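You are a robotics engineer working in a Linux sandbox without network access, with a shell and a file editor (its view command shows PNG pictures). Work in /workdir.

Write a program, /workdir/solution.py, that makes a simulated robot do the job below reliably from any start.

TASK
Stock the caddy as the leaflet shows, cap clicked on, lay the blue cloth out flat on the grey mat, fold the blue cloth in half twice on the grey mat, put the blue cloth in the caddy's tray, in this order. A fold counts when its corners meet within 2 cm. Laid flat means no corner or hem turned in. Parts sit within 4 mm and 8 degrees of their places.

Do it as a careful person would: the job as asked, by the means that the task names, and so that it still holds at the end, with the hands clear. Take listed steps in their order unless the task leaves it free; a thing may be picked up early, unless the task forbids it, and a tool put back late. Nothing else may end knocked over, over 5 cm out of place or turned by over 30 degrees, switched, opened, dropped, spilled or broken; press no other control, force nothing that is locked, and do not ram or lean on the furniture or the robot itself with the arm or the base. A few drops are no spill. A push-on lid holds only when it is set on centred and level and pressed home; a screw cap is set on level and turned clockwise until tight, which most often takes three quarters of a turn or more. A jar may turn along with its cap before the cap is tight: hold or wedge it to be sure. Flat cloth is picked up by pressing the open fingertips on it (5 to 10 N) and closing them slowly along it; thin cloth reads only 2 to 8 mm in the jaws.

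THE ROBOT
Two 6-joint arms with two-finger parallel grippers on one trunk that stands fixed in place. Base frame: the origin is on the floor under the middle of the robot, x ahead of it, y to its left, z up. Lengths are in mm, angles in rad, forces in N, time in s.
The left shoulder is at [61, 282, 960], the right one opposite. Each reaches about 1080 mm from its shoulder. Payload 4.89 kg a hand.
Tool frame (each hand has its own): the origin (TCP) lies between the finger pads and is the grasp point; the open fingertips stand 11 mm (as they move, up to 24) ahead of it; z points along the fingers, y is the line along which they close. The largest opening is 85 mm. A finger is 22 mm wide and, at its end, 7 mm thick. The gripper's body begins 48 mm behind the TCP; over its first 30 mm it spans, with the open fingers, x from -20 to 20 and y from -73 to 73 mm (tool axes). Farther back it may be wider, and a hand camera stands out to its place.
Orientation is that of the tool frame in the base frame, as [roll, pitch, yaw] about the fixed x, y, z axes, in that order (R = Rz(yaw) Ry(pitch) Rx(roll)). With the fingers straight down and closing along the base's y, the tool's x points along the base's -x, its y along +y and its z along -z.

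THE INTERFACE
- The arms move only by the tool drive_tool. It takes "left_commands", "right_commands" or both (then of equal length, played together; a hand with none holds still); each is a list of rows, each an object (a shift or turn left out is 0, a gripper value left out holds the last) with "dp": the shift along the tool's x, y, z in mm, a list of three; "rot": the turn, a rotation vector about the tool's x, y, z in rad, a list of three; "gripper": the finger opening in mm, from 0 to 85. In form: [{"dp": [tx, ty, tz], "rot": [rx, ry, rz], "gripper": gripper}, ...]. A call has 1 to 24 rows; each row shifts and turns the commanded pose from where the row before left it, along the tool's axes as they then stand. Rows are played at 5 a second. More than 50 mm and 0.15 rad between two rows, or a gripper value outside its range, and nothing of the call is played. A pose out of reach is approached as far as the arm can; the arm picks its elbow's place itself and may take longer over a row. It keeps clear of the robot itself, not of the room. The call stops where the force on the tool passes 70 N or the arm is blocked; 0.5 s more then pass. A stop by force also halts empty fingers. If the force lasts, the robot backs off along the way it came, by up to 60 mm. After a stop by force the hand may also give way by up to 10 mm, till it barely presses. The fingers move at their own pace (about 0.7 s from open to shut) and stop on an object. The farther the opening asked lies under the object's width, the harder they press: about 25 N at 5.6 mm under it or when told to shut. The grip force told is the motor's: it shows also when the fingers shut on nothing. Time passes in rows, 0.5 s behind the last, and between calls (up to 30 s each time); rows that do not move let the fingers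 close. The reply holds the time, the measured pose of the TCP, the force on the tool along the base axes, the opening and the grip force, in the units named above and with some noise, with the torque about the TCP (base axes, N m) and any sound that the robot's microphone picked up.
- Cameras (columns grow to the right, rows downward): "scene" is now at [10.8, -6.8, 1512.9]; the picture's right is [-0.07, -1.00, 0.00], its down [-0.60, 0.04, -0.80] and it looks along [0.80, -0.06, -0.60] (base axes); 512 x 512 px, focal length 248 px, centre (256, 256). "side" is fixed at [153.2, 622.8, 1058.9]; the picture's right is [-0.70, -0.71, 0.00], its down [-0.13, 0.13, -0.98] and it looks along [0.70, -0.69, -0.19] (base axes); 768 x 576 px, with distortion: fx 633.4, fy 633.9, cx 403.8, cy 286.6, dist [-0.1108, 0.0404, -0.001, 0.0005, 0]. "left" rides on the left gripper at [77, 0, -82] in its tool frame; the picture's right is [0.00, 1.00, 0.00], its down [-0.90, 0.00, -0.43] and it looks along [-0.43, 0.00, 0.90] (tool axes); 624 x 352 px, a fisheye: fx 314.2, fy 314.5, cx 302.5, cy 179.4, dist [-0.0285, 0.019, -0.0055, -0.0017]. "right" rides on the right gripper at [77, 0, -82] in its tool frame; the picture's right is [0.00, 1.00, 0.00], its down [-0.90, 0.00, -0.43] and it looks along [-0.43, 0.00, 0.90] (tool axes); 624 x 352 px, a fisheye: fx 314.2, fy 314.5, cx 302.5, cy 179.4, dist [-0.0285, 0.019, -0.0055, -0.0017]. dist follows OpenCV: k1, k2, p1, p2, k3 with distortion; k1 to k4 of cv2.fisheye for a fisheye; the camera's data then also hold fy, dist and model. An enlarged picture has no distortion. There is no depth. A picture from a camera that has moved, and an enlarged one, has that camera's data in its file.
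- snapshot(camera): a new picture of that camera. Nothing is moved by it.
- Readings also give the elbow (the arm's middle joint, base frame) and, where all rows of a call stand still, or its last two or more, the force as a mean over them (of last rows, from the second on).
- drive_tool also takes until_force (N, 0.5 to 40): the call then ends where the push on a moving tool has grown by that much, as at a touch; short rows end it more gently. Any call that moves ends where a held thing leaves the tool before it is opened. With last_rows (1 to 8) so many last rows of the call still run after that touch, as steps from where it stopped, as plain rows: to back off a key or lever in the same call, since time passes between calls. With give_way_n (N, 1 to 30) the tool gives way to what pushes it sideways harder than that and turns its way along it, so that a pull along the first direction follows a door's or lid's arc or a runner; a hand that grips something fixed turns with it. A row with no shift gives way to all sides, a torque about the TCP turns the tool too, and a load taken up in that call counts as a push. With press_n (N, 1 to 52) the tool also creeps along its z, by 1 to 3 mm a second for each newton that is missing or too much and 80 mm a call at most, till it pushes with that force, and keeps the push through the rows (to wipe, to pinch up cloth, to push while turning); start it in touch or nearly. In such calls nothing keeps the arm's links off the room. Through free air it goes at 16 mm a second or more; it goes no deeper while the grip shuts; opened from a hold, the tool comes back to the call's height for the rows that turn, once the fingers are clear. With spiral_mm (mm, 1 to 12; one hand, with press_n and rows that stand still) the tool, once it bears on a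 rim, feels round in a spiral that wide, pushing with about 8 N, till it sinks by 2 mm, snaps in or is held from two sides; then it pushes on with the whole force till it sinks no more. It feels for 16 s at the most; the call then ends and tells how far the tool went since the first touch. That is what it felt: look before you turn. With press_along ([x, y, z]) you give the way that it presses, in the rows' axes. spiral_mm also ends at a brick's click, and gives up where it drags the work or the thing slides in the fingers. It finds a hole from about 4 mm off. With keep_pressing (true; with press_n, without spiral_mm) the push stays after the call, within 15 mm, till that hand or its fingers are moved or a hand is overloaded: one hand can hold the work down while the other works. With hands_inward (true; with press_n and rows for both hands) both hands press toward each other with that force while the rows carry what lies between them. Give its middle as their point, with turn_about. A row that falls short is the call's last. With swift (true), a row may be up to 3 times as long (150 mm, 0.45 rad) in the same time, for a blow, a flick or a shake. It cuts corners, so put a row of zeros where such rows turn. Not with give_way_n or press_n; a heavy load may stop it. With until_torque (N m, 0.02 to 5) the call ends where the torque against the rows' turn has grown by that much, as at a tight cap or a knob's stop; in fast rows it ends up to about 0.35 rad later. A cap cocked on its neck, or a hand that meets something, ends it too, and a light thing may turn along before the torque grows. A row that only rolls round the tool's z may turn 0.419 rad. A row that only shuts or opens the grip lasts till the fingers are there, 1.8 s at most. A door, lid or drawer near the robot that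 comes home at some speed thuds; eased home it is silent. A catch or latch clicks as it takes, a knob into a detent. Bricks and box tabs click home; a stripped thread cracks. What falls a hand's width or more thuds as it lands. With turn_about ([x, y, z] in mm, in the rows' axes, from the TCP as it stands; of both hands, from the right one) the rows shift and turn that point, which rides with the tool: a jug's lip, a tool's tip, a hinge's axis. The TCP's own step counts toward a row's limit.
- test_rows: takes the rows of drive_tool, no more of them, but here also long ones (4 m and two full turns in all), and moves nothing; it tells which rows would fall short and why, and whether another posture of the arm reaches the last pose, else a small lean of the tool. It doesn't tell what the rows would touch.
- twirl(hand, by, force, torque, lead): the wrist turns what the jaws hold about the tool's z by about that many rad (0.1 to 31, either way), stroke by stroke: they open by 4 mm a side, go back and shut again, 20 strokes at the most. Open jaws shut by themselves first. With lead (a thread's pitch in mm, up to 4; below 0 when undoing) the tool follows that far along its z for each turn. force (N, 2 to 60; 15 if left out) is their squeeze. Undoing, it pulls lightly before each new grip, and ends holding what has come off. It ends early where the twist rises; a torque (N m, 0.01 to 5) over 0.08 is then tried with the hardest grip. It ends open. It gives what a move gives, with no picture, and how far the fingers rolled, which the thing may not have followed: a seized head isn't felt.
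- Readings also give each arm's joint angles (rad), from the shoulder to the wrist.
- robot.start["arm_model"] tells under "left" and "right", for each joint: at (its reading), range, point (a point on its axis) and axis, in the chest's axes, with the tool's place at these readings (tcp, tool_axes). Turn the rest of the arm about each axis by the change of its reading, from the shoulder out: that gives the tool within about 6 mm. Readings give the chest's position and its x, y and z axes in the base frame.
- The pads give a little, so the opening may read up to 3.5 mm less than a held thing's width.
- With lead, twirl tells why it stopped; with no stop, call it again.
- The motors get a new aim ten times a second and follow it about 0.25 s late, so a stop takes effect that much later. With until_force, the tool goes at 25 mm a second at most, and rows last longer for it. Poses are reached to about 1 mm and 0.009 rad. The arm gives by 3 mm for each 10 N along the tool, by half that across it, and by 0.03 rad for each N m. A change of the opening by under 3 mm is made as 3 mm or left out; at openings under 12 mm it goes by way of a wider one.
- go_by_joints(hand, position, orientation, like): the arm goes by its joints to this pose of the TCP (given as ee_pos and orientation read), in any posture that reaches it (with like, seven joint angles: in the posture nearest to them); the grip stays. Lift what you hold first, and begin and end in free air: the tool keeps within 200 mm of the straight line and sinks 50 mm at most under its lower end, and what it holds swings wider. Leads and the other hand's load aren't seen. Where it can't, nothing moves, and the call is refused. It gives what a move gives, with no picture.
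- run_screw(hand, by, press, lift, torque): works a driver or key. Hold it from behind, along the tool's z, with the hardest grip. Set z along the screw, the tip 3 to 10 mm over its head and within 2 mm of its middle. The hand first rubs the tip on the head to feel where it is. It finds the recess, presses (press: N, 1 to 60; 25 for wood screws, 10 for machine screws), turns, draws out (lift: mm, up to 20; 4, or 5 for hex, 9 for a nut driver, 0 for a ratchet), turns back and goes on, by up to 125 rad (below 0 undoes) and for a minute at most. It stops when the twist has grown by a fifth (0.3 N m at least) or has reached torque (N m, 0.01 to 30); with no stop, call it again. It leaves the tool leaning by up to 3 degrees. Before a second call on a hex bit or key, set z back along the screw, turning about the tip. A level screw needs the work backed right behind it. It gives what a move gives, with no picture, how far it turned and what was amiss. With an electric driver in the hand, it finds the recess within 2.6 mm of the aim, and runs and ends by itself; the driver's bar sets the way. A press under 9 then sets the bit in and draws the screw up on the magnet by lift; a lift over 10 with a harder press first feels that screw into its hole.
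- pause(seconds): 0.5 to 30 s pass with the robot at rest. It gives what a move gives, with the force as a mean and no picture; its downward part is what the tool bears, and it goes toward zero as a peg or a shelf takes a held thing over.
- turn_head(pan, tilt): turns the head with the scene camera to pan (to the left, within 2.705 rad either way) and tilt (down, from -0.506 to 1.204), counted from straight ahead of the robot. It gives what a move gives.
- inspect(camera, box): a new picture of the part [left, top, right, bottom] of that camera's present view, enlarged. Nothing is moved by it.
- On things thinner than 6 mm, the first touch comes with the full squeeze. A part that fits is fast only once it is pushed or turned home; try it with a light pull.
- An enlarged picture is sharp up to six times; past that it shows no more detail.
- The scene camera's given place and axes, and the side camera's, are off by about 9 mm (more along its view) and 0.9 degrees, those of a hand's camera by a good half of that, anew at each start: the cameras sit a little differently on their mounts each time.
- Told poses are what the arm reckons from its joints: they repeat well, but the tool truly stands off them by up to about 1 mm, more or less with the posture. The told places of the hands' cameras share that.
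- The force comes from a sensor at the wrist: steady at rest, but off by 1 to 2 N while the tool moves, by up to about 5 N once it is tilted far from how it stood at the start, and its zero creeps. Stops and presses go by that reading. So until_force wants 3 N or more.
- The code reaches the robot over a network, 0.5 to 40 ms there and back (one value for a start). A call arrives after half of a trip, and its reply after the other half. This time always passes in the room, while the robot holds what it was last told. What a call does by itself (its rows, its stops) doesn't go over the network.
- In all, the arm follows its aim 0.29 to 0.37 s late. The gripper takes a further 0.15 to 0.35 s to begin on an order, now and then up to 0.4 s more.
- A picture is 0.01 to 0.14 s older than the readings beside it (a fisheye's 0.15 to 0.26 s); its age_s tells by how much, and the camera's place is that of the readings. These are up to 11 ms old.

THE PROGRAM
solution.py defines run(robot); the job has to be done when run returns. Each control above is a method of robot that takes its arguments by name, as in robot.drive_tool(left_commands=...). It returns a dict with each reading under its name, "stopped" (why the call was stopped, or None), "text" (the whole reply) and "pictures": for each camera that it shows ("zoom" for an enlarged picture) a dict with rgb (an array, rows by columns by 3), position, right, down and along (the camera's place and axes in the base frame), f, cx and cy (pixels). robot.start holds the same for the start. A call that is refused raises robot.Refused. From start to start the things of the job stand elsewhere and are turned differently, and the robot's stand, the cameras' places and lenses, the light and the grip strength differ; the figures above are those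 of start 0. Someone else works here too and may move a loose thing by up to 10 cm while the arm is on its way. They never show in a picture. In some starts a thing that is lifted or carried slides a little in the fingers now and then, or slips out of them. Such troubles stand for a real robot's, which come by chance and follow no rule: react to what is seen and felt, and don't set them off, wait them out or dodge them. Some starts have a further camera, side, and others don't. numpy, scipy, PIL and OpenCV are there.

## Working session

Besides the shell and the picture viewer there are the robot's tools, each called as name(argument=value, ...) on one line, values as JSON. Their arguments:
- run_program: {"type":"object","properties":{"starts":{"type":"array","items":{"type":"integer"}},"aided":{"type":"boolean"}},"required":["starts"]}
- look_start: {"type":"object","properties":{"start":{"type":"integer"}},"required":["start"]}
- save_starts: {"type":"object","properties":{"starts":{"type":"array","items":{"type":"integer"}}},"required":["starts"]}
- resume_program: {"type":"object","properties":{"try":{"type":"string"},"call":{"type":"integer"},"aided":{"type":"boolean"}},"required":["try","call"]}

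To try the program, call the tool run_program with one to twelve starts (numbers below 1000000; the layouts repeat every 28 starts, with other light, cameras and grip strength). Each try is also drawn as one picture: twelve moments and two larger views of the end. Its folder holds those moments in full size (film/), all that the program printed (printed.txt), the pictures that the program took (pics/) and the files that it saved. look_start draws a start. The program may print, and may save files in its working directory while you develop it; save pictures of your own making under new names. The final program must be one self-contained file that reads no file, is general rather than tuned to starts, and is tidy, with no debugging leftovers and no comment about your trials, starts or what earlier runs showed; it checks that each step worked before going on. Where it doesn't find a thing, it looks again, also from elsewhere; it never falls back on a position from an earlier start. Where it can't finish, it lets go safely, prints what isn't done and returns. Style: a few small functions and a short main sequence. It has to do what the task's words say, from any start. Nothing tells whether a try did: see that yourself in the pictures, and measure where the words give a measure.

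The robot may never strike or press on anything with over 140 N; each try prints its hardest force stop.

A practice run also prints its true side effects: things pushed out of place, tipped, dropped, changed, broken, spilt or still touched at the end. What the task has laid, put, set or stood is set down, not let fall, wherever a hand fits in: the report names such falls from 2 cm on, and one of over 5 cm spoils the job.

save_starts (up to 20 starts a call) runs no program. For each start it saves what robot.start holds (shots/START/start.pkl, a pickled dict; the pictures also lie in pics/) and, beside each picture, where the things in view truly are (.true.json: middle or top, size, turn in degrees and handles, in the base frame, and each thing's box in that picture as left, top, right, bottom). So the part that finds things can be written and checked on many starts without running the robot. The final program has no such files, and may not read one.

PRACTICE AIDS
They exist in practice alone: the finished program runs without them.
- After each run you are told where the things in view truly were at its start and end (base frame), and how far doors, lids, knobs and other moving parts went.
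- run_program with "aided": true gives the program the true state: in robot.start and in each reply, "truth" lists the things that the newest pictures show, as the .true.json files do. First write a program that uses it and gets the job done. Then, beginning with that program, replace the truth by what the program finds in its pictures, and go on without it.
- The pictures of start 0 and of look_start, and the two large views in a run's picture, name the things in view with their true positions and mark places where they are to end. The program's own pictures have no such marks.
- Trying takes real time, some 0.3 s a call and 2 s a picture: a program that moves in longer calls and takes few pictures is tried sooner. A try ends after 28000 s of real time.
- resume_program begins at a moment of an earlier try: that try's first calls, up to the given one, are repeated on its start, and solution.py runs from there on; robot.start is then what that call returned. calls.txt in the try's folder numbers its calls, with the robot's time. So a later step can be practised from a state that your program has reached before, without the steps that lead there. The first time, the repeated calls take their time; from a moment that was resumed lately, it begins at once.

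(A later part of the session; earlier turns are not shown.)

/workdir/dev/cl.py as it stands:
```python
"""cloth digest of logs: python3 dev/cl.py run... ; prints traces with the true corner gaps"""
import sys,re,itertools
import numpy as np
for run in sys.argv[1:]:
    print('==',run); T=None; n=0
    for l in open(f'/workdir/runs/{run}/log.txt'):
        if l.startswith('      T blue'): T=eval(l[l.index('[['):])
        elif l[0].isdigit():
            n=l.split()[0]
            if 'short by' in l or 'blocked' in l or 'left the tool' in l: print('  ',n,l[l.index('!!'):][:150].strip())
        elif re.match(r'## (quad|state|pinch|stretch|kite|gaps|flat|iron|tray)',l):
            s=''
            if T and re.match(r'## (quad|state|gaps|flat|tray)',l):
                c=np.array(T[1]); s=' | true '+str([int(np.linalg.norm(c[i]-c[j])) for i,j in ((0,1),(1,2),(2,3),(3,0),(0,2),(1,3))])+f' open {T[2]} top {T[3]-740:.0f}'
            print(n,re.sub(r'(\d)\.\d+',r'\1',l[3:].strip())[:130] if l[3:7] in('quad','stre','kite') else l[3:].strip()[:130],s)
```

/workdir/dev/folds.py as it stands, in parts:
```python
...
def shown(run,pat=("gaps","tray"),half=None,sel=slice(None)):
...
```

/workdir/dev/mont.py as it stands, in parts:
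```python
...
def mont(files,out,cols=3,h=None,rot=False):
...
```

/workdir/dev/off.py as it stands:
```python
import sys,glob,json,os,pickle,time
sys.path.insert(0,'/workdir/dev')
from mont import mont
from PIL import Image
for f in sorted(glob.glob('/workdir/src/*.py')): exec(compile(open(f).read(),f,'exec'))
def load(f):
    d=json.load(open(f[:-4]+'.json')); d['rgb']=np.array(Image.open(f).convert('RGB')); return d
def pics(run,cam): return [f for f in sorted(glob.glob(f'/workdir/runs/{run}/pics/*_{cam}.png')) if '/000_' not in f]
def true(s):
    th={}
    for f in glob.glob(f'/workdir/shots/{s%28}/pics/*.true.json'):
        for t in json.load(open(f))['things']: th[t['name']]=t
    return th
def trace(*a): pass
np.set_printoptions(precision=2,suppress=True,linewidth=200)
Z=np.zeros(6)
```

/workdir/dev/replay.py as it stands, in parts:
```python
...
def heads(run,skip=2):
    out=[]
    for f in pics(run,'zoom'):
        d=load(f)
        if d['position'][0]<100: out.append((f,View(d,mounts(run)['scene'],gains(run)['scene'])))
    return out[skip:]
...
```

resume_program(try="028_start0", call=43, aided=true)

```text
start 0: the program ran to its end; ended at 140 s after 29 calls; force stops 0; side effects: none; picture: runs/029_start0/film.png
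truly, at the start (base frame, mm): screen cleaner middle [870.0, 331.0, 786.0], turned -112.0 degrees; dust blower middle [939.0, 270.0, 796.0], turned -98.0 degrees; lens brush middle [836.0, 212.0, 787.0], turned -99.0 degrees; swab tube middle [947.0, 328.0, 781.0], turned -90.0 degrees; sprayer cap middle [975.0, 194.0, 753.0], turned -81.0 degrees; blue cloth middle [756.0, 256.0, 757.0], its own corners [[801.0, 354.0, 741.0], [755.0, 279.0, 741.0], [644.0, 172.0, 741.0], [820.0, 243.0, 741.0]], 21% lying open; grey mat top [825.0, -50.0, 740.0], turned -90.0 degrees; caddy's tray top [775.0, -372.0, 744.0], turned -90.0 degrees; screen care caddy middle [800.0, -372.0, 753.0], turned -90.0 degrees
truly, at the end (base frame, mm): screen cleaner middle [870.0, 331.0, 786.0], turned -112.0 degrees; dust blower middle [939.0, 270.0, 796.0], turned -98.0 degrees; lens brush middle [836.0, 212.0, 787.0], turned -99.0 degrees; swab tube middle [947.0, 328.0, 781.0], turned -90.0 degrees; sprayer cap middle [975.0, 194.0, 753.0], turned -81.0 degrees; blue cloth middle [778.0, 7.0, 746.0], its own corners [[904.0, 90.0, 741.0], [932.0, -76.0, 741.0], [655.0, -133.0, 747.0], [743.0, 53.0, 757.0]], 61% lying open; grey mat top [825.0, -50.0, 740.0], turned -90.0 degrees; caddy's tray top [775.0, -372.0, 744.0], turned -90.0 degrees; screen care caddy middle [800.0, -372.0, 753.0], turned -90.0 degrees
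```

resume_program(try="028_start0", call=44, aided=true)

```text
start 0: the program ran to its end; ended at 139 s after 27 calls; force stops 0; side effects: none; picture: runs/030_start0/film.png
truly, at the start (base frame, mm): screen cleaner middle [870.0, 331.0, 786.0], turned -112.0 degrees; dust blower middle [939.0, 270.0, 796.0], turned -98.0 degrees; lens brush middle [836.0, 212.0, 787.0], turned -99.0 degrees; swab tube middle [947.0, 328.0, 781.0], turned -90.0 degrees; sprayer cap middle [975.0, 194.0, 753.0], turned -81.0 degrees; blue cloth middle [756.0, 256.0, 757.0], its own corners [[801.0, 354.0, 741.0], [755.0, 279.0, 741.0], [644.0, 172.0, 741.0], [820.0, 243.0, 741.0]], 21% lying open; grey mat top [825.0, -50.0, 740.0], turned -90.0 degrees; caddy's tray top [775.0, -372.0, 744.0], turned -90.0 degrees; screen care caddy middle [800.0, -372.0, 753.0], turned -90.0 degrees
truly, at the end (base frame, mm): screen cleaner middle [870.0, 331.0, 786.0], turned -112.0 degrees; dust blower middle [939.0, 270.0, 796.0], turned -98.0 degrees; lens brush middle [836.0, 212.0, 787.0], turned -99.0 degrees; swab tube middle [947.0, 328.0, 781.0], turned -90.0 degrees; sprayer cap middle [975.0, 194.0, 753.0], turned -81.0 degrees; blue cloth middle [796.0, -2.0, 746.0], its own corners [[647.0, 50.0, 753.0], [646.0, -74.0, 754.0], [924.0, -138.0, 741.0], [884.0, 56.0, 741.0]], 62% lying open; grey mat top [825.0, -50.0, 740.0], turned -90.0 degrees; caddy's tray top [775.0, -372.0, 744.0], turned -90.0 degrees; screen care caddy middle [800.0, -372.0, 753.0], turned -90.0 degrees
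```

resume_program(try="028_start0", call=45, aided=true)

```text
start 0: the program ran to its end; ended at 96 s after 12 calls; force stops 1, the hardest at 70 N; side effects: none; picture: runs/031_start0/film.png
truly, at the start (base frame, mm): screen cleaner middle [870.0, 331.0, 786.0], turned -112.0 degrees; dust blower middle [939.0, 270.0, 796.0], turned -98.0 degrees; lens brush middle [836.0, 212.0, 787.0], turned -99.0 degrees; swab tube middle [947.0, 328.0, 781.0], turned -90.0 degrees; sprayer cap middle [975.0, 194.0, 753.0], turned -81.0 degrees; blue cloth middle [756.0, 256.0, 757.0], its own corners [[801.0, 354.0, 741.0], [755.0, 279.0, 741.0], [644.0, 172.0, 741.0], [820.0, 243.0, 741.0]], 21% lying open; grey mat top [825.0, -50.0, 740.0], turned -90.0 degrees; caddy's tray top [775.0, -372.0, 744.0], turned -90.0 degrees; screen care caddy middle [800.0, -372.0, 753.0], turned -90.0 degrees
truly, at the end (base frame, mm): screen cleaner middle [870.0, 331.0, 786.0], turned -112.0 degrees; dust blower middle [939.0, 270.0, 796.0], turned -98.0 degrees; lens brush middle [836.0, 212.0, 787.0], turned -99.0 degrees; swab tube middle [947.0, 328.0, 781.0], turned -90.0 degrees; sprayer cap middle [975.0, 194.0, 753.0], turned -81.0 degrees; blue cloth middle [756.0, 256.0, 757.0], its own corners [[801.0, 354.0, 741.0], [755.0, 279.0, 741.0], [644.0, 172.0, 741.0], [820.0, 243.0, 741.0]], 21% lying open; grey mat top [825.0, -50.0, 740.0], turned -90.0 degrees; caddy's tray top [775.0, -372.0, 744.0], turned -90.0 degrees; screen care caddy middle [800.0, -372.0, 753.0], turned -90.0 degrees
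```

```bash
cd /workdir; ls -lt --time-style=full-iso runs | head -5
```

```text
total 332
drwxr-xr-x 4 agent agent 4096 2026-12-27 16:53:53.062231099 +0000 031_start0
drwxr-xr-x 4 agent agent 4096 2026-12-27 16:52:46.118229314 +0000 030_start0
drwxr-xr-x 4 agent agent 4096 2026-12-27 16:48:30.602222501 +0000 029_start0
drwxr-xr-x 4 agent agent 4096 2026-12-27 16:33:10.442197967 +0000 028_start9
```

```bash
cd /workdir; python3 dev/cl.py 029_start0 030_start0 031_start0 | cut -c1-200; grep -n "!!" runs/031_start0/log.txt | cut -c1-300; cat > /tmp/t.py <<'E'
exec(open('/workdir/dev/folds.py').read().split("if __name__")[0])
ims=[]
for r in ('029_start0','030_start0'):
    H=heads(r,0)
    ims+=[H[1][1].rgb.clip(0,255).astype(np.uint8),H[2][1].rgb.clip(0,255).astype(np.uint8)]+shown(r,('state',),200,slice(1,2))
mont(ims,'/tmp/a.png',3,480)
E
python3 /tmp/t.py
```

```text
== 029_start0
1 state 0.230 [152.55 122.7  105.92 251.79] [22.65 30.48  9.06 16.13] heap 
1 flat {'right': Pinch(p=array([674.77, 168.59, 739.89]), yaw=1.5707963267948966, lean=0.35), 'left': Pinch(p=array([772.04, 185.96, 
11 pinch {'right': (2.7, 24.4), 'left': (5.9, 14.3)} 
13 pinch {'left': (5.5, 2.5)} 
17 stretch 98 174 
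26 state 0.605 [230.54 297.46 175.74 239.19] [22.22 14.51 10.24  8.78] partial  | true [168, 282, 206, 165, 334, 229] open 0.61 top 32
== 030_start0
1 state 0.230 [152.33 122.77 105.99 251.92] [22.87 30.43  8.8  15.87] heap 
1 flat {'right': Pinch(p=array([674.85, 168.62, 739.89]), yaw=1.5707963267948966, lean=0.35), 'left': Pinch(p=array([771.95, 185.96, 
11 pinch {'right': (2.3, 24.9), 'left': (2.3, 24.7)} 
15 stretch 102 175 
24 state 0.637 [289.16 268.89 291.85 136.97] [11.34 11.35 45.2   5.6 ] partial  | true [124, 285, 198, 237, 334, 271] open 0.62 top 36
== 031_start0
1 state 0.230 [151.53 123.54 105.75 250.76] [23.59 29.4   8.93 16.08] heap 
1 flat {'left': Pinch(p=array([675.48, 168.77, 739.89]), yaw=-1.5707963267948966, lean=0.35), 'right': Pinch(p=array([772.67, 185.95 
9 state 0.230 [151.1  122.78 106.71 250.83] [24.33 28.2   8.54 15.44] partial 
12:5 86.3 drive left=4 right=4 l[677.2, 178.2, 819.5] F[-0.8, -0.4, -0.9] w30.0 g0.0 r[773.6, 177.3, 817.8] F[-0.9, 0.9, 0.0] w30.4 g0.1 !! stopped in row 3 (right hand): the force on the tool passed its limit at 70 N (the readings are from after the |  {'stops so far': '1, the hardest at 70 N', 'st
13:6 88.0 drive left=5 right=5 l[676.5, 182.3, 888.1] F[-4.6, 28.5, -1.5] w30.0 g0.0 r[776.0, 171.9, 889.1] F[4.0, -27.1, 1.2] w58.9 g1.4 !!  |  {'stops so far': '1, the hardest at 70 N'}
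14:7 91.6 drive left=14 l[611.8, 470.7, 1105.5] F[-0.3, -0.1, -0.6] w30.0 g0.0 !!  |  {'stops so far': '1, the hardest at 70 N'}
15:8 95.6 drive right=17 r[597.3, -479.8, 1100.3] F[-0.7, 0.2, 0.0] w58.5 g0.1 !!  |  {'stops so far': '1, the hardest at 70 N'}
```

View /tmp/a.png

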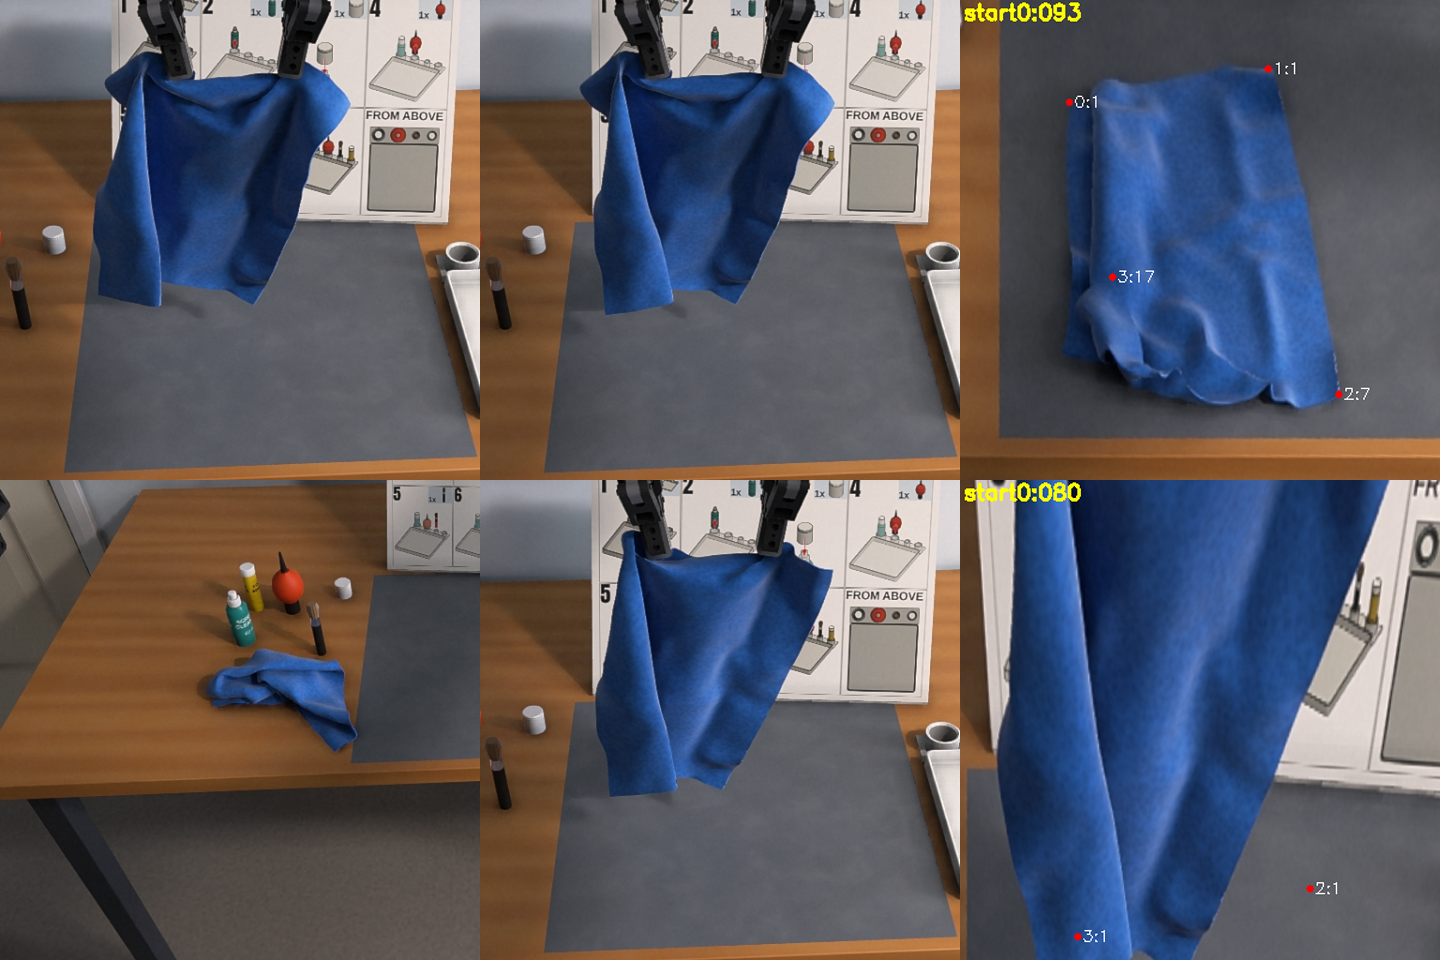

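```bash
cd /workdir; cat /tmp/m2.py; grep -n "def within" -A8 src/*.py; grep -n "def find_table" -A16 src/*.py; cat dev/ed.py; python3 - <<'E'
import pickle,glob
for s in range(28):
    try: d=pickle.load(open(f'/workdir/shots/{s}/start.pkl','rb'))
    except Exception as e: print(s,e); continue
    import json
    th={}
    for f in glob.glob(f'/workdir/shots/{s}/pics/*.true.json'):
        for t in json.load(open(f))['things']: th[t['name']]=t
    print(s,d['left_ee_pos'][0],[ [int(x) for x in (t.get('centre') or t.get('top'))[:2]] for n,t in th.items() if 'tray' not in n and 'cloth' not in n])
E
```

```text
V = {"P": 60, "drag": 25}
def run(robot):
    rig = Rig(Spy(robot))
    k = int(abs(robot.start["left_ee_pos"][0]) * 10) % 3
    V["P"] = (60, 80, 100)[k]
    try:
        room = get_bearings(rig)
        trace("table", rig.mounts["scene"].round(5).tolist(), rig.mounts["left"].round(5).tolist(), rig.mounts["right"].round(5).tolist(), V)
        trace("gains", {k: np.round(v, 3).tolist() for k, v in rig.gains.items()})
        survey_caddy(rig, room)
        n = 0
        for attempt in range(6):
            outline = see_cloth(rig, room)
            quad, strays = quad_of(outline)
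            trace("state", attempt, area_of(outline) / CLOTH_SIDE ** 2, sides_of(quad), strays)
            if n == 3: break
            hem = free_hem(outline)
            if area_of(outline) > 0.8 * CLOTH_SIDE ** 2:
                corners = corners_of(outline, 2.5)
                four = [min(corners, key=lambda c: np.linalg.norm(c.p - p)) for p in quad]
                i = np.argmin((quad + np.roll(quad, -1, 0))[:, 0] * (1 if n == 1 else -1))
                hem = four[i], four[(i + 1) % 4]
            if hem and spread(rig, room, *hem): n += 1
            else: unravel(rig, room, outline)
        print("done", V, rig.reading["time_s"])
    except Trouble as e:
        print("trouble", e)
src/30_calib.py:15:def within(outline, p):
src/30_calib.py-16-    """How far a point lies inside an outline."""
src/30_calib.py-17-    return cv2.pointPolygonTest(outline, (float(p[0]), float(p[1])), True)
src/30_calib.py-18-
src/30_calib.py-19-
src/30_calib.py-20-def guess_mat(view):
src/30_calib.py-21-    """The mat in the head's picture: the big dark grey square within the wooden top."""
src/30_calib.py-22-    level = 750.0
src/30_calib.py-23-    table = find_table(view, level)
src/30_calib.py:8:def find_table(view, level):
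src/30_calib.py-9-    """The outline of the wooden top in the head's picture."""
src/30_calib.py-10-    points = grid(np.array([900.0, 0.0, level]), (600, 900), 4)
src/30_calib.py-11-    wood = largest(ndimage.binary_closing(opened(warmth(view.sample(points)) > 0.17, 3), iterations=6))
src/30_calib.py-12-    return cv2.convexHull(points[wood][:, :2].astype(np.float32)) if wood.sum() > 1000 else None
src/30_calib.py-13-
src/30_calib.py-14-
src/30_calib.py-15-def within(outline, p):
src/30_calib.py-16-    """How far a point lies inside an outline."""
src/30_calib.py-17-    return cv2.pointPolygonTest(outline, (float(p[0]), float(p[1])), True)
src/30_calib.py-18-
src/30_calib.py-19-
src/30_calib.py-20-def guess_mat(view):
src/30_calib.py-21-    """The mat in the head's picture: the big dark grey square within the wooden top."""
src/30_calib.py-22-    level = 750.0
src/30_calib.py-23-    table = find_table(view, level)
src/30_calib.py-24-    if table is None:
def sub(f,a,b,n=1):
    f='/workdir/src/'+f if '/' not in f else f
    s=open(f).read(); assert s.count(a)==n,(f,a,s.count(a)); open(f,'w').write(s.replace(a,b))
def cut(f,a,b,new):
    f='/workdir/src/'+f if '/' not in f else f
    s=open(f).read(); i=s.index(a); j=s.index(b,i) if b else len(s); open(f,'w').write(s[:i]+new+s[j:])
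0 598.9 [[870, 331], [939, 270], [836, 212], [947, 328], [975, 194], [825, -50], [800, -372]]
1 668.9 [[1001, 185], [864, 264], [948, 209], [855, 364], [856, 199], [825, -50], [800, -372]]
2 506.1 [[837, 355], [867, 267], [825, 197], [951, 243], [921, 175], [825, -50], [800, -372]]
3 594.0 [[1017, 274], [879, 230], [944, 190], [958, 297], [826, 161], [825, -50], [800, -372]]
4 512.6 [[833, 322], [911, 234], [918, 172], [946, 350], [835, 187], [825, -50]]
5 642.7 [[871, 349], [857, 277], [900, 216], [1006, 361], [865, 166], [825, -50], [800, -372]]
6 620.0 [[945, 303], [941, 228], [830, 167], [824, 351], [848, 224], [825, -50], [800, -372]]
7 573.7 [[868, 356], [886, 280], [824, 203], [1014, 339], [878, 191], [825, -50], [800, -372]]
8 540.9 [[841, 284], [947, 229], [868, 213], [917, 282], [823, 184], [825, -50], [800, -372]]
9 624.3 [[833, 190], [927, 246], [978, 187], [858, 281], [899, 161], [825, -50]]
10 624.6 [[850, 239], [923, 257], [946, 166], [1038, 342], [884, 161], [825, -50], [800, -372]]
11 713.9 [[1026, 309], [897, 282], [806, 174], [957, 357], [937, 170], [825, -50]]
12 521.2 [[1013, 310], [940, 214], [869, 226], [901, 284], [840, 173], [825, -50]]
13 643.4 [[916, 299], [863, 237], [950, 206], [980, 343], [819, 174], [825, -50], [800, -372]]
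14 524.0 [[869, 309], [936, 276], [999, 180], [906, 386], [836, 210], [825, -50], [800, -372]]
15 563.6 [[866, 301], [1015, 248], [935, 163], [852, 244], [862, 166], [825, -50], [800, -372]]
16 686.5 [[837, 293], [898, 281], [944, 192], [871, 369], [862, 179], [825, -50], [800, -372]]
17 497.0 [[840, 335], [1006, 187], [917, 214], [864, 236], [919, 164], [825, -50], [800, -372]]
18 662.9 [[859, 222], [921, 229], [947, 171], [908, 359], [907, 167], [825, -50], [800, -372]]
19 633.8 [[900, 293], [890, 230], [943, 202], [1033, 336], [810, 174], [825, -50], [800, -372]]
20 570.9 [[811, 163], [876, 276], [917, 212], [969, 244], [874, 203], [825, -50]]
21 685.8 [[865, 265], [964, 250], [921, 162], [950, 346], [880, 183], [825, -50], [800, -372]]
22 649.9 [[1030, 191], [931, 260], [831, 207], [914, 354], [952, 182], [825, -50], [800, -372]]
23 527.7 [[908, 287], [1001, 167], [924, 210], [981, 360], [836, 222], [825, -50], [800, -372]]
24 703.0 [[972, 298], [905, 245], [935, 174], [859, 341], [835, 171], [825, -50], [800, -372]]
25 584.4 [[905, 289], [1005, 171], [828, 180], [854, 394], [943, 205], [825, -50], [800, -372]]
26 690.5 [[932, 308], [863, 282], [935, 169], [917, 367], [828, 169], [825, -50], [800, -372]]
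27 592.9 [[833, 202], [902, 281], [956, 180], [836, 260], [885, 198], [825, -50]]
```

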